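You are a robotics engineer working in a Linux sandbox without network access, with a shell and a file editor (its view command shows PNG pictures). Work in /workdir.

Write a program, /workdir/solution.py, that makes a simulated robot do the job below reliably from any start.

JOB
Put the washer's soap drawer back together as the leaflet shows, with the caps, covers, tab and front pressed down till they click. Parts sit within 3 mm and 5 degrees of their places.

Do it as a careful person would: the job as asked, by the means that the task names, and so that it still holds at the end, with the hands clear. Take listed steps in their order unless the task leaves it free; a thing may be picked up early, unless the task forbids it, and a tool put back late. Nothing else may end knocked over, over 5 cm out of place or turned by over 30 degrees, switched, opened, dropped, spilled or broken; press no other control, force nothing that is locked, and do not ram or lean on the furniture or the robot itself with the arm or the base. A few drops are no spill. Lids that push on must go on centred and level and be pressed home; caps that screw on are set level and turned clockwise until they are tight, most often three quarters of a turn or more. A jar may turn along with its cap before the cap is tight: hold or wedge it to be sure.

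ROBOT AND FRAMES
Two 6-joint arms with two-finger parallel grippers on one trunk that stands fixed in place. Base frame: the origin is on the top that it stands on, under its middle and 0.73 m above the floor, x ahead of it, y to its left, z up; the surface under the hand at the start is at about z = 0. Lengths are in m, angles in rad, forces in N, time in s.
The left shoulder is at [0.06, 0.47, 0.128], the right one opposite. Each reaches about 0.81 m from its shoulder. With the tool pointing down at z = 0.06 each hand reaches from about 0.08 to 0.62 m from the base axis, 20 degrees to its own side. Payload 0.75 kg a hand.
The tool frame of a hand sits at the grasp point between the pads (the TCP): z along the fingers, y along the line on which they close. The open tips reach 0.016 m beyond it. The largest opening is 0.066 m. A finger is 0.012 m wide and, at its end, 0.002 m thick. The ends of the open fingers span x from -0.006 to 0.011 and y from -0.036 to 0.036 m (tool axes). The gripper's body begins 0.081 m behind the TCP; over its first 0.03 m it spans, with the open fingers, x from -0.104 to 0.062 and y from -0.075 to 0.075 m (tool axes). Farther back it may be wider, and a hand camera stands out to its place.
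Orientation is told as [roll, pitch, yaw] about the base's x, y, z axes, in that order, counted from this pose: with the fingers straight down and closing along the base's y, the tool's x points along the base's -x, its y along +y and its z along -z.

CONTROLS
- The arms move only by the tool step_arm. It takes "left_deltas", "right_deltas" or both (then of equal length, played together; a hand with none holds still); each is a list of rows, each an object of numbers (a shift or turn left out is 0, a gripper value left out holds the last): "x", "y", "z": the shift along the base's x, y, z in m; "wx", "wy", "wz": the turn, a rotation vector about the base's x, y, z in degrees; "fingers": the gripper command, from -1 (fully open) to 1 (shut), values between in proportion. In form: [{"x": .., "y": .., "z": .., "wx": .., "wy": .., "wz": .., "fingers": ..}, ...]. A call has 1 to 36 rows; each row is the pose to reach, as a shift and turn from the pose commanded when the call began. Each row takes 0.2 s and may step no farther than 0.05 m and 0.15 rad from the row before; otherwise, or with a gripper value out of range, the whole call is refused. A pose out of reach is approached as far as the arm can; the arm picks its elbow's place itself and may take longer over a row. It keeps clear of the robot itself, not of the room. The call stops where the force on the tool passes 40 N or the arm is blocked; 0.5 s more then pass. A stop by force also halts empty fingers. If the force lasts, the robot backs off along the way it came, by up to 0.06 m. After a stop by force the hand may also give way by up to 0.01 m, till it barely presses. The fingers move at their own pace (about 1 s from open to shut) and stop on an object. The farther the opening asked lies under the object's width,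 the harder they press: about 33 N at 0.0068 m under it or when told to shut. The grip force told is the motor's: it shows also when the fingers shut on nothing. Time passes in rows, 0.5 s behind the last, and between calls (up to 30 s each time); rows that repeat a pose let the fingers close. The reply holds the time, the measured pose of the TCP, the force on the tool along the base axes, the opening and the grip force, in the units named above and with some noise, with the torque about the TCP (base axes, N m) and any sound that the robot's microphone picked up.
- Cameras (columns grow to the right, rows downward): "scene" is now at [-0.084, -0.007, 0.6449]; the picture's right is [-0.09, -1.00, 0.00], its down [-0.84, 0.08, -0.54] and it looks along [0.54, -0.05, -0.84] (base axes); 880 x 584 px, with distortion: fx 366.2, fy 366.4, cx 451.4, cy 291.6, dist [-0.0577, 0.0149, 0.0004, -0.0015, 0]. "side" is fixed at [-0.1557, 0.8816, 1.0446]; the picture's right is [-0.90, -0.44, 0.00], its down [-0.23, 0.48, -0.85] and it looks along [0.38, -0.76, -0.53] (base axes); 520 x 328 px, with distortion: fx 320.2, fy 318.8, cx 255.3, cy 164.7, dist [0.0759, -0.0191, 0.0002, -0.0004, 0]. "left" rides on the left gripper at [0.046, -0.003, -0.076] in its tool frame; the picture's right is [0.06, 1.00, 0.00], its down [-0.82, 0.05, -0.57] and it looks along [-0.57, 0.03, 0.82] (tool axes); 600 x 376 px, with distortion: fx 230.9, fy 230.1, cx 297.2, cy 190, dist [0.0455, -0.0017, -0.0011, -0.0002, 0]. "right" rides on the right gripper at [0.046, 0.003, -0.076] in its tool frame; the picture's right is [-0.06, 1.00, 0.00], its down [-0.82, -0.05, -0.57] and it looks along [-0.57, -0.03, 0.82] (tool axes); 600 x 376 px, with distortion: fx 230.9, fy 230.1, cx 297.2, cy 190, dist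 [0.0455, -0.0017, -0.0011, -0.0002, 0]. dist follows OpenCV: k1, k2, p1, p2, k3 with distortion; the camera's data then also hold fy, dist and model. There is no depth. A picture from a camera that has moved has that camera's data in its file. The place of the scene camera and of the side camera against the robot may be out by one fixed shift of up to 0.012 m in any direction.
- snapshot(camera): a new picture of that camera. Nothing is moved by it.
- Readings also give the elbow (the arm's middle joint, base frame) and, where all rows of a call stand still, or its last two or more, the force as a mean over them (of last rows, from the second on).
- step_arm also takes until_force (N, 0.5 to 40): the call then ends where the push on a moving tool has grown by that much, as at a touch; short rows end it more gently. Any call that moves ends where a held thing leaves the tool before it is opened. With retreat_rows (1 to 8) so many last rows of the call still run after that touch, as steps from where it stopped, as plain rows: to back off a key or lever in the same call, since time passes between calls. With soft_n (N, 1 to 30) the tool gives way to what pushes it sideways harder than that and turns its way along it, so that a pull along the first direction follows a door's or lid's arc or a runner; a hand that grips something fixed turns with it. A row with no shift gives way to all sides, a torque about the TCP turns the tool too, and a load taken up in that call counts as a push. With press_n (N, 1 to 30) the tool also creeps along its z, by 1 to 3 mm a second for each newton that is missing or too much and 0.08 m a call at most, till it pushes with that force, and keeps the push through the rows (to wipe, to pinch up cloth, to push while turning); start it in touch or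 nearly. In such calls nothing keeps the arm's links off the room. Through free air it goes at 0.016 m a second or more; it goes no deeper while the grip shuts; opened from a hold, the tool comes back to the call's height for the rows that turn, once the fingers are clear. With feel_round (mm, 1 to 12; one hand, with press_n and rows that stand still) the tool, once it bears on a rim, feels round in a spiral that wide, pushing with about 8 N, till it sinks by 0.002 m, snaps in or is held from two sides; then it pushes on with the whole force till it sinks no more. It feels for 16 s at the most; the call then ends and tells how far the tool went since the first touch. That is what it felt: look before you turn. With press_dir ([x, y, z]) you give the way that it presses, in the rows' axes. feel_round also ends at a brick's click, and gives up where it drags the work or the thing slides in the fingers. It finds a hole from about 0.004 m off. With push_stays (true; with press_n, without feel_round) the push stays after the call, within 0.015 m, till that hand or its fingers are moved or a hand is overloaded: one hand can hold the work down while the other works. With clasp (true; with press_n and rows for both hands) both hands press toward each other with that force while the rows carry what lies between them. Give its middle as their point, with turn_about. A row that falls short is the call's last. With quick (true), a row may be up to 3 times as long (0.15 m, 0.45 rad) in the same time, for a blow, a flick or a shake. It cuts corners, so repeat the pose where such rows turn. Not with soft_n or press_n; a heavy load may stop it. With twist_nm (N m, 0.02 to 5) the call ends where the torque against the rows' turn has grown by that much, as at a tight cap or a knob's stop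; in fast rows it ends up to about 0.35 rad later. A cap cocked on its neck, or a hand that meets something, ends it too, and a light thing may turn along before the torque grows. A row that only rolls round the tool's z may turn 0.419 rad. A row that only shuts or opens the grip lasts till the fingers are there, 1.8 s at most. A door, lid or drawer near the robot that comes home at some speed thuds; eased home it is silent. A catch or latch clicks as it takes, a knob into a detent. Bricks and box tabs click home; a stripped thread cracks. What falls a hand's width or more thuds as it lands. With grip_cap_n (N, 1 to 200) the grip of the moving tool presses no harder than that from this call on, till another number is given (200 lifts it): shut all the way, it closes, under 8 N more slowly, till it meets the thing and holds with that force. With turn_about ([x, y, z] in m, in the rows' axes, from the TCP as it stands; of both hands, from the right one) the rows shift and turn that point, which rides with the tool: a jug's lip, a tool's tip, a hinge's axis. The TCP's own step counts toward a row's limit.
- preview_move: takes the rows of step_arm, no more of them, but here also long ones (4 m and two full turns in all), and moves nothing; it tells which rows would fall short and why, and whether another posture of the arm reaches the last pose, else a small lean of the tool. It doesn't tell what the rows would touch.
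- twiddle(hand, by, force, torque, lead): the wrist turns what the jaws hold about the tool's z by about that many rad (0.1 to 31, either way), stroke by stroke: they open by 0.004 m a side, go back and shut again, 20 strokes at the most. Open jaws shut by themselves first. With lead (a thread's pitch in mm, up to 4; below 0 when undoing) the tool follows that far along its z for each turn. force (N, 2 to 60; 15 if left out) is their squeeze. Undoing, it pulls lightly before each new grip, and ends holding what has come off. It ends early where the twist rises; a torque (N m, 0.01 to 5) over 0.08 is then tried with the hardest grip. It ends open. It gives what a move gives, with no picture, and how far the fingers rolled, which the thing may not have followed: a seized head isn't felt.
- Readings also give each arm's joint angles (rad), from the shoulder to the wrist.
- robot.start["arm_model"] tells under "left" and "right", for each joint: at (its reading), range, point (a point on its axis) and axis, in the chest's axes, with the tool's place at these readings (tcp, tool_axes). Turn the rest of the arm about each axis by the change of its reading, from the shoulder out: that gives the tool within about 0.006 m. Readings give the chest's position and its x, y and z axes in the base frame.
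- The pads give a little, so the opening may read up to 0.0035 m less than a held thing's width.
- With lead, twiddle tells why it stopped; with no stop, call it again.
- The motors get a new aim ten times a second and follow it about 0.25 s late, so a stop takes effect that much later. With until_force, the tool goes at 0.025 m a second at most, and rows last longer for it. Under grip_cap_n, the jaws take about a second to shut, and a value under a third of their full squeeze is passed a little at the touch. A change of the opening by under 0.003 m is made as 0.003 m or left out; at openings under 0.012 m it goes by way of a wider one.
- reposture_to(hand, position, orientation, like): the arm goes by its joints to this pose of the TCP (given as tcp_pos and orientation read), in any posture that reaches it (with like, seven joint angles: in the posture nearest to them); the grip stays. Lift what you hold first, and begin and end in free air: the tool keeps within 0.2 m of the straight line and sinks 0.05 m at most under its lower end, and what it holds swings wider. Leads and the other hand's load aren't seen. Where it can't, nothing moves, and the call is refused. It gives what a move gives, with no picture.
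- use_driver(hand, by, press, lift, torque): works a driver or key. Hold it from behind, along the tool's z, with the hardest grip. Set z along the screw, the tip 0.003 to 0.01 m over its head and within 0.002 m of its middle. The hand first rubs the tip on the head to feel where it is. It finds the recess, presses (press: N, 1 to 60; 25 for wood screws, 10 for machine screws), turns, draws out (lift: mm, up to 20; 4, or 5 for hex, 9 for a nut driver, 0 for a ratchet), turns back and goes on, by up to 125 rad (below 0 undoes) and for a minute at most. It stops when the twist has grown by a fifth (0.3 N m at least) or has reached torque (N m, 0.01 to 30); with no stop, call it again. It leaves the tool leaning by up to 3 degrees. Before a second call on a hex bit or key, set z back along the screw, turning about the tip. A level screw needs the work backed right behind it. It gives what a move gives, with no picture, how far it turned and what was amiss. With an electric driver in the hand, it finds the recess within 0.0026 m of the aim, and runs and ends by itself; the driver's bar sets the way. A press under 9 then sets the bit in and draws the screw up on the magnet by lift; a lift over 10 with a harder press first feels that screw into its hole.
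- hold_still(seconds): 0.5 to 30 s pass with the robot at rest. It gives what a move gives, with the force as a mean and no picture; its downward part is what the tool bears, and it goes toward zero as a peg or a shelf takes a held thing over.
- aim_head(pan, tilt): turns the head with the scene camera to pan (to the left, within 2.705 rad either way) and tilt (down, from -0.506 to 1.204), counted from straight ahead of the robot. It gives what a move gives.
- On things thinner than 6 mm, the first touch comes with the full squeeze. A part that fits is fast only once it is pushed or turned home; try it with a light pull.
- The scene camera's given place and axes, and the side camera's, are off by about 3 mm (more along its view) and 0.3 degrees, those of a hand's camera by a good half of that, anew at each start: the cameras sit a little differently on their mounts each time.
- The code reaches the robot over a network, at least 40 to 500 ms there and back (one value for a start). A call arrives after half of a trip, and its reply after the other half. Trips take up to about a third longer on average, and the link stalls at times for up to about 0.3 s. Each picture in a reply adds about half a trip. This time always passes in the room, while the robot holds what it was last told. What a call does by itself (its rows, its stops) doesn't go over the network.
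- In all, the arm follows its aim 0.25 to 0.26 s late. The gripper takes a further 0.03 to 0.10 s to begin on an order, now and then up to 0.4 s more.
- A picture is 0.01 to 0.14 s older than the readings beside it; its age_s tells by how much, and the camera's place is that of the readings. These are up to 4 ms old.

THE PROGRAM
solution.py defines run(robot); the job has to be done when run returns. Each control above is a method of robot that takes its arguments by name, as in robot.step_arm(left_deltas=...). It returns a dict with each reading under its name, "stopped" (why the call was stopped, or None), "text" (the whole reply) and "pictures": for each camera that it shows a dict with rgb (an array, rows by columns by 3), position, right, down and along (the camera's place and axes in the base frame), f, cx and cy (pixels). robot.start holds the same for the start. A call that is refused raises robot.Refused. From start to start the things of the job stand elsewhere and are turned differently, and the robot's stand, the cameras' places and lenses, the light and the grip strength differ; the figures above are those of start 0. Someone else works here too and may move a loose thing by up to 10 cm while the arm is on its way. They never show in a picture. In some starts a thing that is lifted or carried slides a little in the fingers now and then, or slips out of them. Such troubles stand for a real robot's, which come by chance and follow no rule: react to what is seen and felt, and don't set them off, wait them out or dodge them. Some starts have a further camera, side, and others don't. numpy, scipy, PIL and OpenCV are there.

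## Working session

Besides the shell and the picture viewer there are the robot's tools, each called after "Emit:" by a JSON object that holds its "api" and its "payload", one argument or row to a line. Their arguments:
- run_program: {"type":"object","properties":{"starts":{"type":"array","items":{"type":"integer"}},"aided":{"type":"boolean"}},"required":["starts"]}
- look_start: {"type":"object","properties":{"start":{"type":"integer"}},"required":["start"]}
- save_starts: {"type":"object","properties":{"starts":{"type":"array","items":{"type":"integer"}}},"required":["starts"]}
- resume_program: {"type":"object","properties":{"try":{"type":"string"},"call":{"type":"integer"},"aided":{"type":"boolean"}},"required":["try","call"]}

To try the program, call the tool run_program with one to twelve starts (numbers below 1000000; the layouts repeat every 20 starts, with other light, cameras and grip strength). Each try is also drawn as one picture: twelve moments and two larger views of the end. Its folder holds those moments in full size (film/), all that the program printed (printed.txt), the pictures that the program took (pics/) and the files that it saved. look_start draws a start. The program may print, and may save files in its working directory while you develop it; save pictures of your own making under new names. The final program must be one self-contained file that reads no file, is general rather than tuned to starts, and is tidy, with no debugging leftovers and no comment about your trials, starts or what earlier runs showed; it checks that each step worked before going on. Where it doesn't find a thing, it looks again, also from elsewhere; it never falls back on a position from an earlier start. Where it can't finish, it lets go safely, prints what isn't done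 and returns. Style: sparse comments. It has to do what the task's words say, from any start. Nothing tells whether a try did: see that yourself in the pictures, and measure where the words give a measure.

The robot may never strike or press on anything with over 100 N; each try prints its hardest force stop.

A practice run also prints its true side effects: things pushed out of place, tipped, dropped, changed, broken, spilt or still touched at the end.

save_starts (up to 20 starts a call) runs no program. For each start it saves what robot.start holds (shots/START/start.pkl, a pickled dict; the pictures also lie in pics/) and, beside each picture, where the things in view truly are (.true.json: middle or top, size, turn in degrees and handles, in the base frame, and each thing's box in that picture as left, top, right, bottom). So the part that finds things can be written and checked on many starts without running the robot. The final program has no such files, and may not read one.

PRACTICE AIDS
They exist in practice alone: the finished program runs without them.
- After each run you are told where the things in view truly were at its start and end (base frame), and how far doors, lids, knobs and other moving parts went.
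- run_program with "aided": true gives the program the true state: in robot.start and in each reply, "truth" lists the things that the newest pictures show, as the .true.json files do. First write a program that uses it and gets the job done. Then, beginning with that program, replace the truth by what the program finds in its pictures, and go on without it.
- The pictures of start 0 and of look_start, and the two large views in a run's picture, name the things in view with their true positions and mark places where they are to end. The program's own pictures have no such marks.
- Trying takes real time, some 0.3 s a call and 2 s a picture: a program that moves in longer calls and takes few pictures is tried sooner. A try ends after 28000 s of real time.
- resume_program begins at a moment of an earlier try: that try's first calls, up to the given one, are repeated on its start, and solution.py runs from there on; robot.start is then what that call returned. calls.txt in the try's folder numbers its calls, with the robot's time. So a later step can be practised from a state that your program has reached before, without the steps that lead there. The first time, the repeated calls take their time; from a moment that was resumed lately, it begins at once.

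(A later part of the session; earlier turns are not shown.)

```bash
cd /workdir; ls dev dev/src; wc -l dev/src/*; cat dev/build.sh
```

```text
dev:
all.py
arm3.pkl
base0.py
base1.py
build.sh
cams004.pkl
cover_par.pkl
debug.py
drop.py
e1.py
e2.py
e3.py
e4.py
e5.py
ed.py
kin.py
lagdata.py
lib.py
m_cover.py
m_right.py
m_tub.py
ov.py
show.py
show2.py
src
src_v1
src_v2
src_v3
src_v4
stiff.py
sumry.py
t1.py
t10.py
t11.py
t2.py
t20.py
t21.py
t22.py
t23.py
t24.py
t25.py
t26.py
t27.py
t28.py
t3.py
t30.py
t4.py
t5.py
t6.py
t7.py
t8.py
t9.py
tools.py
tub_par.pkl
vis.py
x1.py
x2.py
x30.py

dev/src:
1_geometry.py
2_shapes.py
3_pictures.py
4_things.py
5_arms.py
6_world.py
7_plans.py
8_job.py
  104 dev/src/1_geometry.py
  145 dev/src/2_shapes.py
  224 dev/src/3_pictures.py
  111 dev/src/4_things.py
  260 dev/src/5_arms.py
  293 dev/src/6_world.py
  164 dev/src/7_plans.py
  328 dev/src/8_job.py
 1629 total
#!/bin/bash
# build.sh [extra.py ...] : development build; build.sh final : the program alone
cd /workdir/dev
if [ "$1" = final ]; then cat src/[1-9]_*.py > ../solution.py; else cat src/[1-9]_*.py debug.py "$@" > ../solution.py; fi
python3 -m py_compile ../solution.py && wc -l ../solution.py
```

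```bash
cd /workdir; cat dev/src/1_*.py dev/src/2_*.py dev/src/4_*.py
```

```text
"""Puts a washer's soap drawer together in the order of its leaflet.

Every part is found and tracked by fitting its edges in the pictures. One filter joins these fits and learns
how far the arms' readings are out. While one hand sets a part in, the other hand's camera watches from the side.
"""
import copy
import itertools
import re

import cv2
import numpy as np
from scipy.linalg import block_diag
from scipy.spatial.transform import Rotation

MM, DEG = 0.001, np.pi / 180
X, Y, Z = np.eye(3)


class Trouble(Exception):
    """A step did not work out."""


# ---------------------------------------------------------------- poses

def pose(p=(0, 0, 0), R=np.eye(3)):
    T = np.eye(4)
    T[:3, :3], T[:3, 3] = R, p
    return T


def inv(T):
    return pose(-T[:3, :3].T @ T[:3, 3], T[:3, :3].T)


def skew(v):
    return np.array([[0, -v[2], v[1]], [v[2], 0, -v[0]], [-v[1], v[0], 0]])


def turn(v):
    angle = np.sqrt(np.dot(v, v)) + 1e-12
    K = skew(v) / angle
    return np.eye(3) + np.sin(angle) * K + (1 - np.cos(angle)) * K @ K


def turn_of(R):
    return Rotation.from_matrix(R[:3, :3]).as_rotvec()


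def twist(d):
    return pose(d[:3], turn(d[3:6]))


def twist_of(T):
    return np.r_[T[:3, 3], turn_of(T)]


def adjoint(T):
    R = T[:3, :3]
    return np.block([[R, skew(T[:3, 3]) @ R], [np.zeros((3, 3)), R]])


def apply(T, P):
    return np.asarray(P) @ T[:3, :3].T + T[:3, 3]


def norm(v):
    return np.linalg.norm(v, axis=-1)


def unit(v):
    return v / (norm(v)[..., None] + 1e-12)


def shifted(T, d):
    return pose(T[:3, 3] + d, T[:3, :3])


def backed(T, distance):
    return T @ pose(-distance * Z)


def yaw_of(T):
    return np.arctan2(T[..., 1, 0] - T[..., 0, 1], T[..., 0, 0] + T[..., 1, 1])


def angle_between(a, b):
    return np.arccos(np.clip(unit(a) @ unit(b), -1, 1))


def righting(a, b):
    """The least turn that takes direction a to direction b."""
    return turn(unit(np.cross(a, b)) * angle_between(a, b))


def variances(shift, angle):
    return np.diag(np.r_[np.ones(3) * shift * MM, np.ones(3) * angle * DEG] ** 2)


def spread(T, pivot, shift, angle):
    """Covariance, in the axes of pose T, of shifts (mm) along and turns (degrees) about the base's axes at pivot."""
    M = adjoint(inv(T) @ pose(pivot))
    return M @ variances(shift, angle) @ M.T


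# ---------------------------------------------------------------- shapes

class Shape:
    """Boxes (x0, x1, y0, y1, z0, z1, bevel), upright rods (x, y, radius, z0, z1, bevel) and holes, in mm.

    hue is (angle, half width, least saturation) for a coloured thing; a grey one has at most the saturation tint.
    Edges below floor or within a circle of corners are too unsharp to be used.
    """

    def __init__(self, boxes=(), rods=(), holes=(), step=2.5, hue=None, tint=0.3, pale=False, floor=-1, corners=()):
        self.boxes = np.array(boxes, float).reshape(-1, 7) * MM
        self.rods = np.array(rods, float).reshape(-1, 6) * MM
        self.hue, self.tint, self.pale, self.step = hue, tint, pale, step * MM
        rows = [self.box_edges(b) for b in self.boxes]
        for x, y, r, z0, z1, bevel in self.rods:
            rows += [self.ring(x, y, r, z1, bevel, 1, 1), self.ring(x, y, r, z0, bevel, -1, 1)]
        E = np.vstack(rows)
        self.points = E[:, :3]
        self.centre = (self.points.min(0) + self.points.max(0)) / 2
        self.size = np.ptp(self.points, axis=0)
        aside = 0.3 * MM * (E[:, 3:6] - E[:, 6:9])
        keep = (self.distance(E[:, :3] + aside) > 0) & (self.distance(E[:, :3] - aside) > 0) & (E[:, 2] > floor * MM)
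        for x, y, r in corners:
            keep &= norm(E[:, :2] / MM - (x, y)) > r
        self.edges = np.vstack([E[keep]] + [self.ring(x * MM, 0, r * MM, z * MM, 0, 1, -1) for x, r, z in holes])
        self.is_hole = np.arange(len(self.edges)) >= keep.sum()

    def with_solid(self, other, at):
        """This shape, partly hidden by another one at a shift."""
        both = copy.copy(self)
        both.boxes = np.vstack([self.boxes, other.boxes + np.r_[np.repeat(at, 2), 0]])
        both.rods = np.vstack([self.rods, other.rods + np.r_[at[:2], 0, at[2], at[2], 0]])
        return both

    def box_edges(self, b):
        """Rows of point, the normals of its two faces, and bevel."""
        span, rows = b[:6].reshape(3, 2), []
        for (d, i, j), si, sj in itertools.product(((0, 2, 1), (1, 2, 0), (2, 0, 1)), (0, 1), (0, 1)):
            length = span[d, 1] - span[d, 0] - 2 * b[6]
            n = max(1, int(length / self.step))
            E = np.zeros((n, 10))
            E[:, d] = span[d, 0] + b[6] + (np.arange(n) + 0.5) / n * length
            E[:, i], E[:, j] = span[i, si], span[j, sj]
            E[:, 3 + i], E[:, 6 + j], E[:, 9] = 2 * si - 1, 2 * sj - 1, b[6]
            rows.append(E)
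        return np.vstack(rows)

    def ring(self, x, y, r, z, bevel, up, out):
        a = np.linspace(0, 2 * np.pi, max(16, int(2 * np.pi * r / self.step)), endpoint=False)
        E = np.zeros((len(a), 10))
        E[:, 0], E[:, 1], E[:, 2] = x + r * np.cos(a), y + r * np.sin(a), z
        E[:, 5], E[:, 6], E[:, 7], E[:, 9] = up, out * np.cos(a), out * np.sin(a), bevel
        return E

    def distance(self, P):
        """How far points are outside the shape; below zero inside."""
        b, c, P = self.boxes, self.rods, P[:, None]
        boxes = np.maximum(b[:, 0:6:2] - P, P - b[:, 1:6:2])
        rods = np.stack([norm(P[..., :2] - c[:, :2]) - c[:, 2], np.maximum(c[:, 3] - P[..., 2], P[..., 2] - c[:, 4])], 2)
        return np.hstack([norm(np.maximum(d, 0)) + np.minimum(d.max(2), 0) for d in (boxes, rods)]).min(1)

    def hides(self, eye, P, grow):
        """Which of the points P lie behind the shape, seen from eye."""
        d = P - eye
        d = np.where(abs(d) < 1e-9, 1e-9, d)
        g = grow - self.boxes[:, 6:] * 0.3 * (grow < 0)
        t0, t1 = (self.boxes[:, 0:6:2] - g - eye) / d[:, None], (self.boxes[:, 1:6:2] + g - eye) / d[:, None]
        near, far = np.minimum(t0, t1).max(2), np.maximum(t0, t1).min(2)
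        hit = ((near < far) & (near < 1) & (far > 0)).any(1)
        for x, y, r, z0, z1, bevel in self.rods:
            g = grow - bevel * 0.3 * (grow < 0)
            e = eye[:2] - (x, y)
            a, b = (d[:, :2] ** 2).sum(1), d[:, :2] @ e
            root = b * b - a * (e @ e - (r + g) ** 2)
            s = np.sqrt(np.maximum(root, 0))
            t0, t1 = (z0 - g - eye[2]) / d[:, 2], (z1 + g - eye[2]) / d[:, 2]
            near, far = np.maximum((-b - s) / a, np.minimum(t0, t1)), np.minimum((s - b) / a, np.maximum(t0, t1))
            hit |= (root > 0) & (near < far) & (near < 1) & (far > 0)
        return hit

    def contour(self, eye, thin=1):
        """The edge points seen from eye, their directions and outward normals, and which are outline or top."""
        E, hole = self.edges[::thin], self.is_hole[::thin]
        P, A, B, r = E[:, :3], E[:, 3:6], E[:, 6:9], E[:, 9:]
        D, V = np.cross(A, B), unit(eye - P)
        sees_a, sees_b = (A * V).sum(1) > 0, (B * V).sum(1) > 0
        outline = sees_a != sees_b
        N = unit(np.cross(D, V))
        N *= np.sign((N * np.where(outline[:, None], A + B, B)).sum(1))[:, None]
        Q = P + r * (np.where(outline[:, None], N, (A + B) * np.sqrt(0.5)) - A - B)
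        sharp = outline | sees_a & (r[:, 0] < 1.05 * MM)
        rows = [(Q, D, N, outline, sees_a & (A[:, 2] > 0.5), hole, sharp)]
        for (x, y, radius, z0, z1, bevel), side in itertools.product(self.rods, (-1, 1)):
            e = eye[:2] - (x, y)
            a = np.arctan2(e[1], e[0]) + side * np.arccos(radius / max(norm(e), radius))
            z = np.linspace(z0 + bevel, z1 - bevel, 14)[1:-1:thin]
            n, yes = np.tile([np.cos(a), np.sin(a), 0], (len(z), 1)), np.ones(len(z), bool)
            rows.append((n * radius + (x, y, 0) + np.outer(z, Z), n * 0 + Z, n, yes, ~yes, ~yes,
                         yes & (norm(e) > 1.5 * radius)))
        Q, D, N, outline, top, hole, ok = (np.concatenate(c) for c in zip(*rows))
        ok[ok] = ~self.hides(eye, Q[ok], -0.15 * MM)
        Q, D, N, outline, top, hole = (c[ok] for c in (Q, D, N, outline, top, hole))
        if self.hue:
            outline &= hole | ~self.hides(eye, 3 * (Q + 1.2 * MM * N) - 2 * eye, -0.15 * MM)
        return Q, D, N, outline, top


def tube(x0, x1, y0, y1, z0, z1, wall, bevel=0.0):
    return [(x0, x0 + wall, y0, y1, z0, z1, bevel), (x1 - wall, x1, y0, y1, z0, z1, bevel),
            (x0, x1, y0, y0 + wall, z0, z1, bevel), (x0, x1, y1 - wall, y1, z0, z1, bevel)]


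def tub_shape():
    boxes = tube(-104, 116, -92, 92, 0, 58, 2.8) + tube(53.8, 82.8, -11.5, 11.5, 0, 54.6, 3)
    boxes += [(-103, 115, -91, 91, 0, 4, 0), (-2.9, 0, -30, 30, 0, 57.8, 0), (27.1, 30, -91, -30, 0, 57.8, 0)]
    for side, slot in ((1, 58.15), (-1, 81.25)):
        boxes += [(-103, 115, *sorted((side * 28.75, side * 31.65)), 0, 57.9, 0)]
        boxes += tube(-116, -102.2, *sorted((side * 41.6, side * 68.6)), 0, 46.2, 2)
        for x, (y0, y1) in itertools.product((slot - 5.4, slot + 2.8), ((30, 36.6), (84.3, 91))):
            boxes += [(x, x + 2.6, *sorted((side * y0, side * y1)), 0, 52.8, 0.3)]
    boxes += [(-4.6, -1.8, y0, y1, 0, 30, 0.3) for y0, y1 in ((30, 36.6), (84.3, 91))]
    rods = [(x, y, 4.5, 0, 41, 1.5) for x, y in POSTS]
    return Shape(boxes, rods, pale=True, floor=12, corners=[(x, y, 6) for x in (-102, 116) for y in (-92, 92)])


def cover_shape(length, hue):
    x = length / 2
    boxes = [(-x, x, -29.5, 29.5, 8, 10, 0), (2 - x, x - 2, -27.5, 27.5, 0, 8.5, 0), (-3, 25, -6, 6, 6, 26, 2)]
    return Shape(boxes, holes=[(25 - x, 15, 10)], hue=hue)


def cup_shape():
    boxes = tube(-47.5, 47.5, -28, 28, 0, 44, 2.6, 0.8) + [(35.5, 47.5, -13, 13, 30, 74, 2), (-46, 46, -27, 27, 0, 2, 0)]
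    return Shape(boxes, [(-12.1, 0, 4, 0, 34, 0.8)], floor=4, corners=[(x, y, 6) for x in (-47, 47) for y in (-28, 28)])


def panel_shape():
    boxes = [(-12.1, 3.9, -100, 100, 0, 82, 3), (-12.5, -11, -60, 60, 11, 34, 0)]
    boxes += [box for y in (-65, 45) for box in ((3, 12.8, y, y + 20, 52, 58, 0.3), (8.8, 12.8, y, y + 20, 14, 57, 0.3))]
    return Shape(boxes, step=3, tint=0.55)


POSTS = ((-29.6, 0), (0.45, -60.4))


# ---------------------------------------------------------------- things

UPRIGHT = [np.eye(3)]


def tipped(axis, *degrees):
    return [turn(a * DEG * axis) for a in degrees]


class Grip:
    """Where fingers take a thing, the axis on which they close, its width there and their gap from it, in mm."""

    def __init__(self, point, axis, width, cost=0, gap=6):
        self.point, self.axis, self.width, self.cost = np.array(point) * MM, axis, width * MM, cost
        self.opening, self.square = (width + 2 * gap) * MM, max(abs(axis)) > 0.99


class Thing:
    """A shape and, once found, its pose T: in the base frame, or in that of its holder.

    It can be set down in the turns stands, and may also be found in the turns lies; spins counts the turns about its z
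    that look alike. A part has a seat (mm) in its host and begins to enter it at the height travel above that.
    If it clicks, it has a button: the point to be pressed on.
    """

    def __init__(self, name, shape, stands=UPRIGHT, lies=(), spins=1, host=None, seat=(0, 0, 0), travel=0, grips=(),
                 button=None):
        self.name, self.shape, self.stands, self.lies, self.spins, self.host = name, shape, stands, lies, spins, host
        self.seat, self.travel, self.grips = pose(np.array(seat) * MM), travel * MM, grips
        self.button = None if button is None else np.array(button) * MM
        self.round, self.looks = not len(shape.boxes), shape
        self.T = self.former = self.holder = self.span = None
        self.last_seen, self.tries = np.array([0.35, 0, 0]), 0
        self.inspected = self.top_known = self.home = False

    def place(self):
        return self.holder.place() @ self.T if self.holder else self.T

    def goal(self):
        return self.host.place() @ self.seat

    def middle(self):
        return self.last_seen if self.T is None else apply(self.place(), self.shape.centre)

    def lowest(self, T):
        return apply(T, self.shape.points)[:, 2].min()

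    def spun(self, T):
        return [T @ pose(R=turn(2 * np.pi * k / self.spins * Z)) for k in range(self.spins)]

    def spun_like(self, T, goal):
        return min(self.spun(T), key=lambda S: norm(turn_of(inv(S) @ goal)))

    def is_near(self, T, goal, shift, angle):
        """Whether the poses T and goal differ by less than so many mm and degrees, spins aside."""
        askew = angle_between(T[:3, 2], goal[:3, 2]) if self.round else norm(turn_of(inv(self.spun_like(T, goal)) @ goal))
        return norm(apply(T, self.shape.centre) - apply(goal, self.shape.centre)) < shift * MM and askew < angle * DEG

    def is_seated(self, T):
        return self.host is not None and self.host.T is not None and self.is_near(T, self.goal(), 3, 5)


def cap(name, radius, height, hue, host, seat, travel):
    return Thing(name, Shape(rods=[(0, 0, radius, 0, height, 1.5)], hue=hue, step=2), tipped(Y, 0, 90), (), 24,
                 host, seat, travel, [Grip((0, 0, height - 13), Y, 2 * radius)], (0, 0, height))


def cover(name, length, hue, tub, y):
    return Thing(name, cover_shape(length, hue), UPRIGHT, tipped(Y, 20, -20) + tipped(X, 25, -25), 1,
                 tub, (length / 2 - 102, y, 51), 7, [Grip((9, 0, 17), Y, 12)], (4, 0, 26))


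def gate(name, tub, x, y):
    shape = Shape([(-2, 2, -28, 28, 0, 52, 0), (-6, 6, -12, 12, 51, 72, 1.5)], hue=(266, 24, 0.25))
    return Thing(name, shape, tipped(Y, 86), tipped(Y, 0, 35, 65, 105), 2, tub, (x, y, 4), 54,
                 [Grip((0, 0, 61), X, 12), Grip((0, 0, 63), Y, 24, 1)])


def liquid_cup(tub):
    return Thing("liquid cup", cup_shape(), tipped(X, 0, 90, -90), tipped(Y, 90, -90, -160), 1, tub, (-53, 60.4, 4), 54,
                 [Grip((41.5, 0, 62), Y, 26), Grip((41.5, 0, 62), X, 12, 1)])


def release_tab(tub):
    shape = Shape([(-21, 21, -14, 14, 14, 28, 2.5), (-10.5, 10.5, -7.5, 7.5, 0, 15, 0.5)], hue=(24, 14, 0.62), step=2)
    return Thing("release tab", shape, tipped(X, 0, 90), tipped(X, 67, 180) + tipped(Y, 55, 90), 2, tub, (68.3, 0, 41), 14,
                 [Grip((0, 0, 20), Y, 28), Grip((0, 0, 20), X, 42, 1)], (0, 0, 28))


def front_panel(tub):
    """Face up it can only be taken aslant by an edge, with one fingertip slid under it."""
    grips = [Grip((-4.1, 0, 70), X, 16)] + [Grip((9, y, 49), Y, 20, 2) for y in (-55, 55)]
    grips += [Grip((-7.9, y, 41 + 27.3 * end), unit(X + end * Z), 34, 6 + abs(y) / 25, 3) for end in (-1, 1)
              for y in (0, -25, 25)]
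    return Thing("front panel", panel_shape(), tipped(Y, 0, -90, 180), tipped(Y, 90, 30, -30, 62, -62), 1,
                 tub, (-120.5, 0, 2), 30, grips, (-4.1, 0, 82))


def make_things():
    """The tub, the leaflet, and the parts in the leaflet's order."""
    tub = Thing("tub", tub_shape())
    leaflet = Thing("leaflet", Shape([(0, 3, -210, 210, 0, 306, 0)], step=8, pale=True), tipped(Y, 29))
    cup = liquid_cup(tub)
    teal, yellow, blue, green = (176, 21, 0.25), (50, 14, 0.35), (210, 16, 0.42), (125, 35, 0.25)
    parts = [cap(f"{column} cap", 10, 42, teal, tub, (*post, 6), 35) for column, post in zip(("bleach", "softener"), POSTS)]
    parts += [cover("softener cover", 130, blue, tub, -60.4), cover("bleach cover", 100, green, tub, 0),
              gate("right gate", tub, 81.25, -60.4), gate("left gate", tub, 58.15, 60.4), cup,
              release_tab(tub), cap("short cap", 9, 36, yellow, cup, (-12.1, 0, 6), 28), front_panel(tub)]
    return tub, leaflet, parts
```

```bash
cd /workdir; cat dev/src/3_*.py dev/src/5_*.py
```

```text
# ---------------------------------------------------------------- pictures

def camera_pose(picture):
    u, _, vt = np.linalg.svd(np.array([picture["right"], picture["down"], picture["along"]]).T)
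    return pose(picture["position"], u @ vt)


class View:
    """A picture taken from pose T; free marks the pixels that the hands do not cover."""

    def __init__(self, picture, T, balance=1.0):
        self.T = T
        self.image = cv2.GaussianBlur(np.float32(picture["rgb"] * balance), (0, 0), 0.6)
        self.f = np.array([picture["f"], picture.get("fy", picture["f"])])
        self.c = np.array([picture["cx"], picture["cy"]])
        self.dist = np.array(picture.get("dist", [0] * 5), float)
        self.free = np.zeros(self.image.shape[:2], np.uint8)
        self.free[4:-4, 4:-4] = 1

    def project(self, P):
        """The pixels of points given in the camera's axes."""
        z = np.maximum(P[..., 2], 0.005)
        x, y = P[..., 0] / z, P[..., 1] / z
        k1, k2, p1, p2, _ = self.dist.tolist()
        r = np.minimum(x * x + y * y, 3.0)
        k = 1 + r * (k1 + k2 * r) + 2 * (p1 * y + p2 * x)
        return np.stack([x * k + p2 * r, y * k + p1 * r], -1) * self.f + self.c

    def pixels(self, P):
        return self.project(apply(inv(self.T), P))

    def on_plane(self, uv, z):
        K = np.array([[self.f[0], 0, self.c[0]], [0, self.f[1], self.c[1]], [0, 0, 1]])
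        xy = cv2.undistortPoints(np.array(uv, float).reshape(-1, 1, 2), K, self.dist).reshape(-1, 2)
        d = np.c_[xy, np.ones(len(xy))] @ self.T[:3, :3].T
        return self.T[:3, 3] + d * ((z - self.T[2, 3]) / np.minimum(d[:, 2], -1e-3))[:, None]

    def index(self, uv):
        h, w = self.free.shape
        return np.clip(uv[..., 1] + 0.5, 0, h - 1).astype(int), np.clip(uv[..., 0] + 0.5, 0, w - 1).astype(int)

    def sees(self, uv):
        return self.free[self.index(uv)] > 0

    def sample(self, uv):
        uv = np.float32(uv)
        return cv2.remap(self.image, uv[..., 0], uv[..., 1], cv2.INTER_LINEAR, borderMode=cv2.BORDER_REPLICATE)

    def cover(self, P):
        """Takes the hull of the points P out of use."""
        P = apply(inv(self.T), P)
        if (P[:, 2] > 0.01).sum() > 2:
            hull = cv2.convexHull(np.int32(np.clip(self.project(P[P[:, 2] > 0.01]), -5000, 5000)))
            cv2.fillConvexPoly(self.free, hull, 0)
            cv2.polylines(self.free, [hull], True, 0, 6)


def colour_match(rgb, shape):
    """How well colours suit a shape, from 0 to 1."""
    hsv = cv2.cvtColor(np.ascontiguousarray(rgb, np.float32), cv2.COLOR_RGB2HSV)
    if not shape.hue:
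        return np.clip((shape.tint - hsv[..., 1]) / 0.1, 0, 1)
    angle, width, least = shape.hue
    off = abs((hsv[..., 0] - angle + 180) % 360 - 180)
    return np.clip((width - off) / 10 + 0.5, 0, 1) * np.clip((hsv[..., 1] - least) / 0.12 + 0.5, 0, 1)


def edge_candidates(view, shape, uv, n, outline, top, reach, most=5):
    """Places and strengths of the likeliest edges along each normal n."""
    s = np.arange(-reach - 3, reach + 3.01, 0.5)
    line, side = uv[:, None] + s[:, None] * n[:, None], n[:, None, ::-1] * (1, -1)
    c = (view.sample(line) + view.sample(line + side) + view.sample(line - side)) / 3
    step = c[:, 7:-5] - c[:, 5:-7]
    g = norm(step) / np.sqrt(3)
    w = g / (g + 4 + 0.05 * c[:, 6:-6].mean(2))
    m = colour_match(c, shape)
    if shape.hue:
        inner, outer = np.maximum(m[:, 2:-10], m[:, :-12]), np.minimum(m[:, 10:-2], m[:, 12:])
        w *= inner * np.where(outline[:, None], 1 - 0.75 * outer, 0.7 * outer)
    else:
        w *= m[:, 3:-9] * np.where(shape.pale & top[:, None] & (step.sum(2) > 0), 0.25, 1)
    a, b, e = g[:, :-2], g[:, 1:-1], g[:, 2:]
    w = w[:, 1:-1] * ((b > a) & (b >= e))
    at = s[7:-7] + 0.25 * (a - e) / np.minimum(a - 2 * b + e, -1e-6)
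    best = np.argsort(-w, axis=1)[:, :most]
    at, w = np.take_along_axis(at, best, 1), np.take_along_axis(w, best, 1)
    at = np.where(w > 0, at, 0)
    return at, w ** 2 * view.sees(uv[:, None] + at[..., None] * n[:, None])


def trace(view, shape, T, others=(), thin=1):
    """A shape's visible edge points: pixels, normals, outline and top flags, and how they move with its pose."""
    C = inv(view.T) @ T
    Q, D, N, outline, top = shape.contour(inv(C)[:3, 3], thin)
    P = apply(C, Q)
    uv = view.project(P)
    ok = view.sees(uv) & (P[:, 2] > 0.02)
    for other, place in others:
        O = inv(place) @ view.T
        ok[ok] = ~other.hides(O[:3, 3], apply(O, P[ok] * 0.98), 0.7 * MM)
    Q, D, N, outline, top, P, uv = (a[ok] for a in (Q, D, N, outline, top, P, uv))
    G = np.stack([view.project(P + 1e-5 * axis) - uv for axis in C[:3, :3].T], 2) / 1e-5
    n = unit(np.einsum("nij,nj->ni", G, D))[:, ::-1] * (1, -1)
    J = np.einsum("ni,nij->nj", n, G)
    sign = np.sign((J * N).sum(1))[:, None]
    return uv, n * sign, outline, top, np.c_[J * sign, np.cross(Q, J * sign), outline | top]


def settle(J, at, w, info, offset, d, widths):
    """Soft assignment of edges under a shrinking window, from several seeds d at once."""
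    JJ = (J[:, :, None] * J[:, None]).reshape(len(J), -1)
    for width in widths:
        r = np.float32(at - (d @ J.T)[..., None])
        p = w * np.exp(r * r * np.float32(-0.5 / width ** 2))
        total = p.sum(2)
        scale = 0.15 / width ** 2 / (total + 0.08)
        H = ((total * scale) @ JJ).reshape(-1, *info.shape) + info
        d = d + np.linalg.solve(H, (((p * r).sum(2) * scale) @ J - (d + offset) @ info)[..., None])[..., 0]
    support = 0.15 * np.log1p(total / 0.08).sum(1)
    return d, support, support - 0.5 * ((d + offset) @ info * (d + offset)).sum(1), H


class Fit:
    """A pose with its covariance, how many edge points should show, the share of them found, and their support."""

    def __init__(self, T, cov=None, count=0, share=0.0, support=0.0, score=-np.inf):
        self.T, self.cov, self.count, self.share, self.support, self.score = T, cov, count, share, support, score


def fit(view, shape, T0, cov, others=()):
    """The pose near T0 (covariance cov, in its own axes) at which a shape best suits the picture.

    A seventh unknown lets all edges swell or shrink with the camera's blur.
    """
    cov = block_diag(cov, 0.3 ** 2)
    info, best, starts = np.linalg.inv(cov), Fit(T0), [T0]
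    uv, n, outline, top, J = trace(view, shape, T0, others, 1 + len(shape.edges) // 700)
    if len(J) < 8:
        return best
    reach = int(min(40, 3 * np.sqrt(np.percentile((J @ cov * J).sum(1), 80))))
    if reach > 5:
        at, w = edge_candidates(view, shape, uv, n, outline, top, reach)
        d = np.random.default_rng(0).normal(size=(20 + 2 * reach, 7)) @ np.linalg.cholesky(cov).T
        d *= np.minimum(1, 0.8 * reach / np.percentile(abs(d @ J.T), 80, axis=1))[:, None]
        d[0] = 0
        d, _, score, _ = settle(J, at, w, info, 0, d, np.repeat([min(5, reach / 3), min(4, reach / 3), 2.5, 2, 1.5, 1.2], 2))
        picks = []
        for e in d[np.argsort(-score)]:
            if len(picks) < 3 and all(np.sqrt(np.mean((J @ (e - p)) ** 2)) > 1.5 for p in picks):
                picks.append(e)
        starts = [T0 @ twist(e) for e in picks]
    for T in starts:
        for span, widths in ((6, [2.5, 2, 2, 1.5, 1.5, 1, 1]), (3, [1, 1, 0.7, 0.7, 0.7])):
            uv, n, outline, top, J = trace(view, shape, T, others)
            if len(J) < 8:
                break
            at, w = edge_candidates(view, shape, uv, n, outline, top, span)
            d, support, score, H = settle(J, at, w, info, np.r_[twist_of(inv(T0) @ T), 0], np.zeros((1, 7)), widths)
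            T = T @ twist(d[0])
        else:
            found = ((abs(at - (J @ d[0])[:, None]) < 1.0) & (w > 0.1)).any(1)
            share = found[outline].sum() / max(outline.sum(), 8) if shape.hue else found.mean()
            if score[0] > best.score:
                best = Fit(T, np.linalg.inv(H[0])[:6, :6], len(found), share, support[0], score[0])
    return best


def edge_maps(view, shape, match, slack):
    """For eight directions, how strong an edge lies near each pixel."""
    image = match[..., None] * 100 if shape.hue else view.image
    gx, gy = (cv2.Sobel(image, cv2.CV_32F, *d).reshape(image.shape) / 4 for d in ((1, 0), (0, 1)))
    xx, yy, xy = (gx * gx).mean(2), (gy * gy).mean(2), (gx * gy).mean(2)
    g, direction = np.sqrt(xx + yy), np.arctan2(2 * xy, xx - yy)
    strength = g / (g + (40 if shape.hue else 6 + 0.08 * image.mean(2))) * view.free
    maps = [cv2.dilate(strength * np.float32(np.cos(direction - k * np.pi / 4).clip(0) ** 2), np.ones((3, 3)))
            for k in range(8)]
    return np.array([cv2.GaussianBlur(m, (0, 0), slack) for m in maps])


def search(view, shape, rests, level, allowed, most=6):
    """Likely poses of a shape that rests on a level in one of the given turns, where allowed(points) lets it."""
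    match = colour_match(view.image, shape)
    body = cv2.erode(np.uint8(match > 0.5) & view.free, np.ones((3, 3)))
    pixels = np.argwhere(body)[:, ::-1]
    length = max(shape.size)
    cell = np.clip(length / 35, 0.003, 0.008)
    found, maps = [], None
    for rest in rests if len(pixels) else ():
        height = np.ptp(shape.points @ rest[2]) / 2 + level
        spots = view.on_plane(pixels, height)
        spots = np.unique(np.round(spots[allowed(spots), :2] / cell), axis=0) * cell
        spots = np.c_[spots, np.full(len(spots), height)]
        if not len(spots):
            continue
        far = norm(spots.mean(0) - view.T[:3, 3])
        if maps is None:
            maps = edge_maps(view, shape, match, 0.5 * cell * view.f[0] / far)
        tiles = np.unique(np.floor(spots / (0.33 * far)), axis=0, return_inverse=True)[1].ravel()
        radius = np.hypot(*((shape.points - shape.centre) @ rest[:2].T).T).max()
        for yaw in np.linspace(0, 2 * np.pi, int(np.clip(np.pi * radius / cell, 16, 72)), endpoint=False):
            R = turn(yaw * Z) @ rest
            for tile in range(tiles.max() + 1):
                here = spots[tiles == tile]
                eye = (view.T[:3, 3] - here.mean(0)) @ R + shape.centre
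                Q, D, _, outline, _ = shape.contour(eye, 1 + len(shape.edges) // 250)
                Q, D = ((a[outline] if shape.hue else a) @ R.T for a in (Q - shape.centre, D))
                along = view.pixels(here.mean(0) + Q + MM * D) - view.pixels(here.mean(0) + Q)
                bins = np.round(np.arctan2(along[:, 0], -along[:, 1]) / (np.pi / 8)).astype(int) % 8
                for thin, keep in ((1 + len(Q) // 32, 24), (1, 2)):
                    at = view.index(view.pixels(here[:, None] + Q[::thin]))
                    n = at[0].shape[1] + 1
                    score = maps[(bins[::thin], *at)].sum(1) / np.sqrt(n * (view.free[at].sum(1) + 0.3 * n))
                    order = np.argsort(-score)[:keep]
                    here, score = here[order], score[order]
                found += [(s, pose(spot - R @ shape.centre, R)) for s, spot in zip(score, here)]
    picks, probes = [], shape.centre + (np.eye(3) - 1 / 3) * shape.size * (1 if len(shape.boxes) else Z)
    for _, T in sorted(found, key=lambda f: -f[0]):
        if all(norm(apply(T, probes) - apply(other, probes)).max() > 2.5 * cell for other in picks):
            picks.append(T)
            if len(picks) == most:
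                break
    return picks


# ---------------------------------------------------------------- arms

JOINTS = [0, 1, 3, 4, 5, 6]
DOWN = np.diag([-1.0, 1, -1])
OPEN = 0.066
REACH = 0.584  # from shoulder to wrist
LINK, MAST = 0.045, 0.055  # radii
PLAY = np.array([5, 10, 7, 3, 3, 5]) * 0.001  # how far friction lets each joint trail its aim
STIFFNESS = np.array([250, 250, 250, 80, 80, 80])  # N m per rad
TOUCH = 8  # N; friction alone reads less
PAD = np.array([2.5, 0, 11.5]) * MM
TIP = np.array([2.5, 0, 15.5]) * MM
# A finger's cross-sections: x from and to, y from and to (beyond half the opening), at z.
BLADE = np.array([(-3, 8, 0, 2.5, 15.5), (-13, 22, 4, 19.5, -42)]) * MM
ROOT = np.array([(-14, 25, 4, 28, -45), (-15, 25, 5, 42, -70)]) * MM
BODY = np.array([(-104, 62, -75, 75, -81), (-104, 62, -75, 75, -111)]) * MM
LENS = np.array([(36, 62, -13, 13, -70), (36, 62, -13, 13, -81)]) * MM


def tapered(sections, levels, across):
    """Points on the solid between two cross-sections."""
    return np.array([(x, y, z) for x0, x1, y0, y1, z in np.linspace(*sections, levels)
                     for x in np.linspace(x0, x1, across[0]) for y in np.linspace(y0, y1, across[1])])


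FINGER_POINTS = tapered(BLADE, 13, (3, 2)), tapered(ROOT, 2, (2, 3))
BODY_POINTS = tapered(BODY, 2, (6, 6)), tapered(LENS, 2, (2, 2))


def hand_solids(width):
    fingers = [(P + width / 2 * Y) * (1, side, 1) for side in (1, -1) for P in FINGER_POINTS]
    return fingers + list(BODY_POINTS)


HAND = np.vstack(hand_solids(OPEN))


def lean(T):
    return np.arccos(np.clip(-T[..., 2, 2], -1, 1))


def pointing(p, yaw, tilt=0.0):
    """A tool pose whose fingers lean out toward yaw."""
    return pose(p, turn(yaw * Z) @ turn(-tilt * Y) @ DOWN)


class Arm:
    """Moves a hand to true poses, allowing for its readings' errors and for the play that friction leaves."""

    def __init__(self, robot, name, side):
        self.robot, self.name, self.side = robot, name, side
        start, model = robot.start, robot.start["arm_model"][name]
        chest = np.array(start["chest position"])
        self.at, self.limits = np.array(model["at"])[JOINTS], np.array(model["range"])[JOINTS]
        self.axes, self.pivots = unit(np.array(model["axis"], float)[JOINTS]), np.array(model["point"])[JOINTS] + chest
        u, _, vt = np.linalg.svd(np.array(model["tool_axes"]).T)
        self.home = pose(np.array(model["tcp"]) + chest, u @ vt)
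        self.shoulder = self.pivots[1]
        self.errors, self.span = np.zeros(18), None  # of the joints, of the camera's mount, and the tool's sway
        self.read(start)
        self.command = self.forward(self.q)[0]
        self.mount = inv(self.command) @ camera_pose(start["pictures"][name])
        self.seen_at, self.view, self.balance, self.held, self.grip = self.q, None, None, None, None
        self.stopped = self.clicked = self.slipped = False
        self.sag, self.lead = np.array([0, 4, -10, -3, 2, 4]) * 0.001, np.zeros(6)
        self.rest = pointing((0.33, side * 0.47, 0.19), 0)

    def read(self, reply):
        R = Rotation.from_euler("xyz", reply[f"{self.name}_orientation"]).as_matrix() @ DOWN
        self.q = self.inverse(pose(reply[f"{self.name}_tcp_pos"], R), np.array(reply[f"{self.name}_joint angles"])[JOINTS])
        self.width = reply[f"{self.name}_gripper_width"]
        self.force = np.array(reply[f"{self.name}_contact_force"])

    def forward(self, q):
        """The tool's pose, its Jacobian and the joints' places."""
        T, axes, pivots = np.eye(4), [], []
        for axis, pivot, angle in zip(self.axes, self.pivots, q - self.at):
            axes.append(T[:3, :3] @ axis)
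            pivots.append(apply(T, pivot))
            R = turn(axis * angle)
            T = T @ pose(pivot - R @ pivot, R)
        T, axes, pivots = T @ self.home, np.array(axes), np.array(pivots)
        return T, np.vstack([np.cross(axes, T[:3, 3] - pivots).T, axes.T]), pivots

    def inverse(self, T, q):
        for _ in range(30):
            F, J, _ = self.forward(q)
            miss = np.r_[T[:3, 3] - F[:3, 3], turn_of(T[:3, :3] @ F[:3, :3].T)]
            step = np.linalg.solve(J.T @ J + 1e-7 * np.eye(6), J.T @ miss)
            q = q + step / max(1, abs(step).max() / 0.5)
            if abs(step).max() < 1e-3:
                break
        return q

    def tool(self):
        return self.forward(self.q + self.errors[:6])[0] @ twist(self.errors[12:])

    place = tool

    def camera(self):
        return self.tool() @ self.mount @ twist(self.errors[6:12])

    def joints_for(self, T, near):
        return self.inverse(T @ inv(twist(self.errors[12:])), near + self.errors[:6]) - self.errors[:6]

    def outstretch(self, T):
        """From the shoulder to the wrist."""
        return T[..., :3, 3] - 0.2 * T[..., :3, 2] - self.shoulder

    def stretch(self, T):
        return norm(self.outstretch(T))

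    def heading(self, T):
        """The tool's yaw, counted the way round that its wrist can turn, and the direction that the arm points in."""
        out = self.outstretch(T)
        ahead = np.arctan2(out[..., 1], out[..., 0])
        return ahead + (yaw_of(T[..., :3, :3] @ DOWN) - ahead + np.pi) % (2 * np.pi) - np.pi, ahead

    def between(self, A, B, shares):
        """Poses on the way from A to B, drawn in where they would be out of reach."""
        a, b, poses = self.heading(A)[0], self.heading(B)[0], []
        for s in shares:
            R = righting(-Z, A[:3, 2] * (1 - s) + B[:3, 2] * s) @ turn((a + (b - a) * s) * Z) @ DOWN
            T = pose(A[:3, 3] * (1 - s) + B[:3, 3] * s, R)
            out = self.outstretch(T)
            excess = norm(out[:2]) - np.sqrt(max(0.59 ** 2 - out[2] ** 2, 0))
            poses.append(shifted(T, -max(excess, 0) * unit(out * (1, 1, 0))))
        return poses

    def links(self, T):
        """Points along the wrist and forearm with the tool at T."""
        out = self.outstretch(T)
        elbow = out / 2 + unit(np.cross(np.cross(out, Z), out)) * np.sqrt(max(0.303 ** 2 - out @ out / 4, 0))
        return self.shoulder + np.vstack([out + np.outer((0.08, 0.04), T[:3, 2]), np.linspace(out, elbow, 8)])

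    def spheres(self, T):
        """Middles and radii of balls round the hand and the links."""
        hand, links = apply(T, HAND[::2]), self.links(T)
        return np.vstack([hand, links]), np.r_[np.full(len(hand), 0.008), np.full(len(links), LINK)]

    def clears_mast(self, T):
        middles, radii = self.spheres(T)
        return (norm(middles[:, :2]) - radii).min() > MAST

    def can_reach(self, T):
        yaw, ahead = self.heading(T)
        if not (0.22 < self.stretch(T) < REACH and abs(yaw - ahead) < 2.8 and self.clears_mast(T)):
            return False
        q = self.at
        for step in self.between(self.home, T, (0.25, 0.5, 0.75, 1)):
            q = self.joints_for(step, q)
        return bool(np.all((q > self.limits[:, 0] + 0.12) & (q < self.limits[:, 1] - 0.12))) and q[4] > 0.25

    def send(self, commands, width=None):
        """Plays commanded poses, in as many calls as they need."""
        poses = [self.command]
        for T in commands:
            A = poses[-1]
            d, w = T[:3, 3] - A[:3, 3], turn_of(T[:3, :3] @ A[:3, :3].T)
            n = int(max(norm(d) / 0.048, norm(w) / 0.145)) + 1
            poses += [pose(A[:3, 3] + d * k / n, turn(w * k / n) @ A[:3, :3]) for k in range(1, n + 1)]
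        grip = {} if width is None else {"fingers": float(np.clip(1 - 2 * width / OPEN, -1, 1))}
        for first in range(1, len(poses), 36):
            batch, A = poses[first:first + 36], self.command
            steps = [np.r_[T[:3, 3] - A[:3, 3], turn_of(T[:3, :3] @ A[:3, :3].T) / DEG].round(7).tolist() for T in batch]
            rows = [dict(zip(("x", "y", "z", "wx", "wy", "wz"), step), **grip) for step in steps]
            reply = self.robot.step_arm(**{f"{self.name}_deltas": rows})
            self.read(reply)
            text, self.command = reply["text"], batch[-1]
            for sound in re.findall("snap|click|pop", "".join(re.findall("heard:.*", text))):
                self.clicked = sound != "pop"
            self.slipped |= "left the tool" in text
            self.stopped = bool(reply["stopped"] or re.search("out of reach|leant on", text))
            if reply["stopped"]:
                self.command = self.forward(self.q)[0]
            elif "out of reach" in text:
                self.command = self.forward(self.q + self.sag + self.lead * PLAY)[0]
            if self.stopped:
                break

    def follow(self, poses, width=None):
        """Leads each joint by its play through the poses, and learns how far the joints sag."""
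        q, commands = self.q, []
        for T in poses:
            last, q = q, self.joints_for(T, q)
            self.lead = np.clip(self.lead + np.clip((q - last) / 0.003, -0.6, 0.6), -1, 1)
            commands.append(self.forward(q + self.sag + self.lead * PLAY)[0])
        self.send(commands + commands[-1:], width)
        self.check_free()
        self.sag += 0.4 * np.clip(q - self.q, -0.01, 0.01)

    def check_free(self):
        if self.stopped or self.force[2] > TOUCH or norm(self.force) > 2 * TOUCH:
            raise Trouble(f"the {self.name} hand was stopped on its way")

    def line(self, A, B, step=0.04):
        turning = abs(self.heading(B)[0] - self.heading(A)[0]) + angle_between(A[:3, 2], B[:3, 2])
        n = int(1.25 * max(norm(B[:3, 3] - A[:3, 3]) / step, turning / 0.125) + 1.9)
        s = np.linspace(0, 1, n + 1)[1:]
        return self.between(A, B, s - 0.25 * np.sin(2 * np.pi * s) / (2 * np.pi) * (1 + 2 * (step < 0.02)))

    def move(self, T, width=None, step=0.04):
        self.follow(self.line(self.tool(), T, step), width)

    def slide(self, d, step=0.008):
        """Shifts the command without turning it, which disturbs the joints least."""
        n = int(norm(d) / step) + 1
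        self.send([shifted(self.command, d * min(k / n, 1)) for k in range(1, n + 2)])

    def settle(self, T, tolerance, point=PAD, way=None):
        """Brings a point of the tool to where the pose T has it, always arriving from the same side and along way."""
        way = T[:3, 2] if way is None else way
        side = np.cross(Z, T[:3, 3] - self.shoulder)
        side *= 0.016 * np.copysign(1, side @ way if abs(side @ way) > 0.025 else self.lead[0])
        for gain in (1, 1, 0.8, 0.6, 0.5, 0.5, 0.5):
            now = self.tool()
            miss, askew = apply(T, point) - apply(now, point), turn_of(T[:3, :3] @ now[:3, :3].T)
            if norm(miss - 0.65 * way * (miss @ way)) < tolerance and norm(askew) < 0.008 + 8 * tolerance:
                return
            askew *= gain * (norm(askew) > 0.007)
            aim = pose(self.command[:3, 3] + gain * miss - np.cross(askew, now[:3, :3] @ point), turn(askew) @ self.command[:3, :3])
            run_up = zip((1, 1, 0.6, 0.25, 0, 0, 0, 0), (1, 1, 0.75, 0.5, 0.3, 0.1, 0, 0))
            self.send([shifted(aim, -a * side - b * 0.010 * way) for a, b in run_up])
            self.check_free()

    def draw_back(self, d):
        """Shifts the hand, as far as it is within reach."""
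        T = self.tool()
        self.slide(self.between(T, shifted(T, d), [1])[0][:3, 3] - T[:3, 3], 0.012)

    def lower(self, length, force):
        """Goes down until it has gone the length, bears with the force or hears a click."""
        top, sent, gone = self.tool()[2, 3], 0, 0
        while gone < length and self.force[2] < force and sent - gone < 0.025 and not self.clicked:
            step = 0.01 if sent and self.force[2] < 2.5 and length - gone > 0.016 else 0.005
            self.slide(-step * Z, 0.004)
            sent, gone = sent + step, top - self.tool()[2, 3]
            if self.stopped:
                break

    def press(self, most):
        """Bears straight down ever harder, until it hears a click."""
        start, q = self.command, self.inverse(self.command, self.q)
        per_newton = -self.forward(self.q)[1][2] / STIFFNESS
        for force in range(4, 60, 4):
            if self.clicked or self.force[2] > most:
                break
            self.send([self.forward(q + force * per_newton)[0]] * 3)
            if self.stopped:
                return
        self.send([start] * 3)

    def ease(self):
        if self.force[2] > 3:
            self.slide((self.force[2] - 2) / 1500 * Z)

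    def set_fingers(self, width):
        self.send([self.command] * (int(abs(width - self.width) / OPEN * 5) + 2), width)
```

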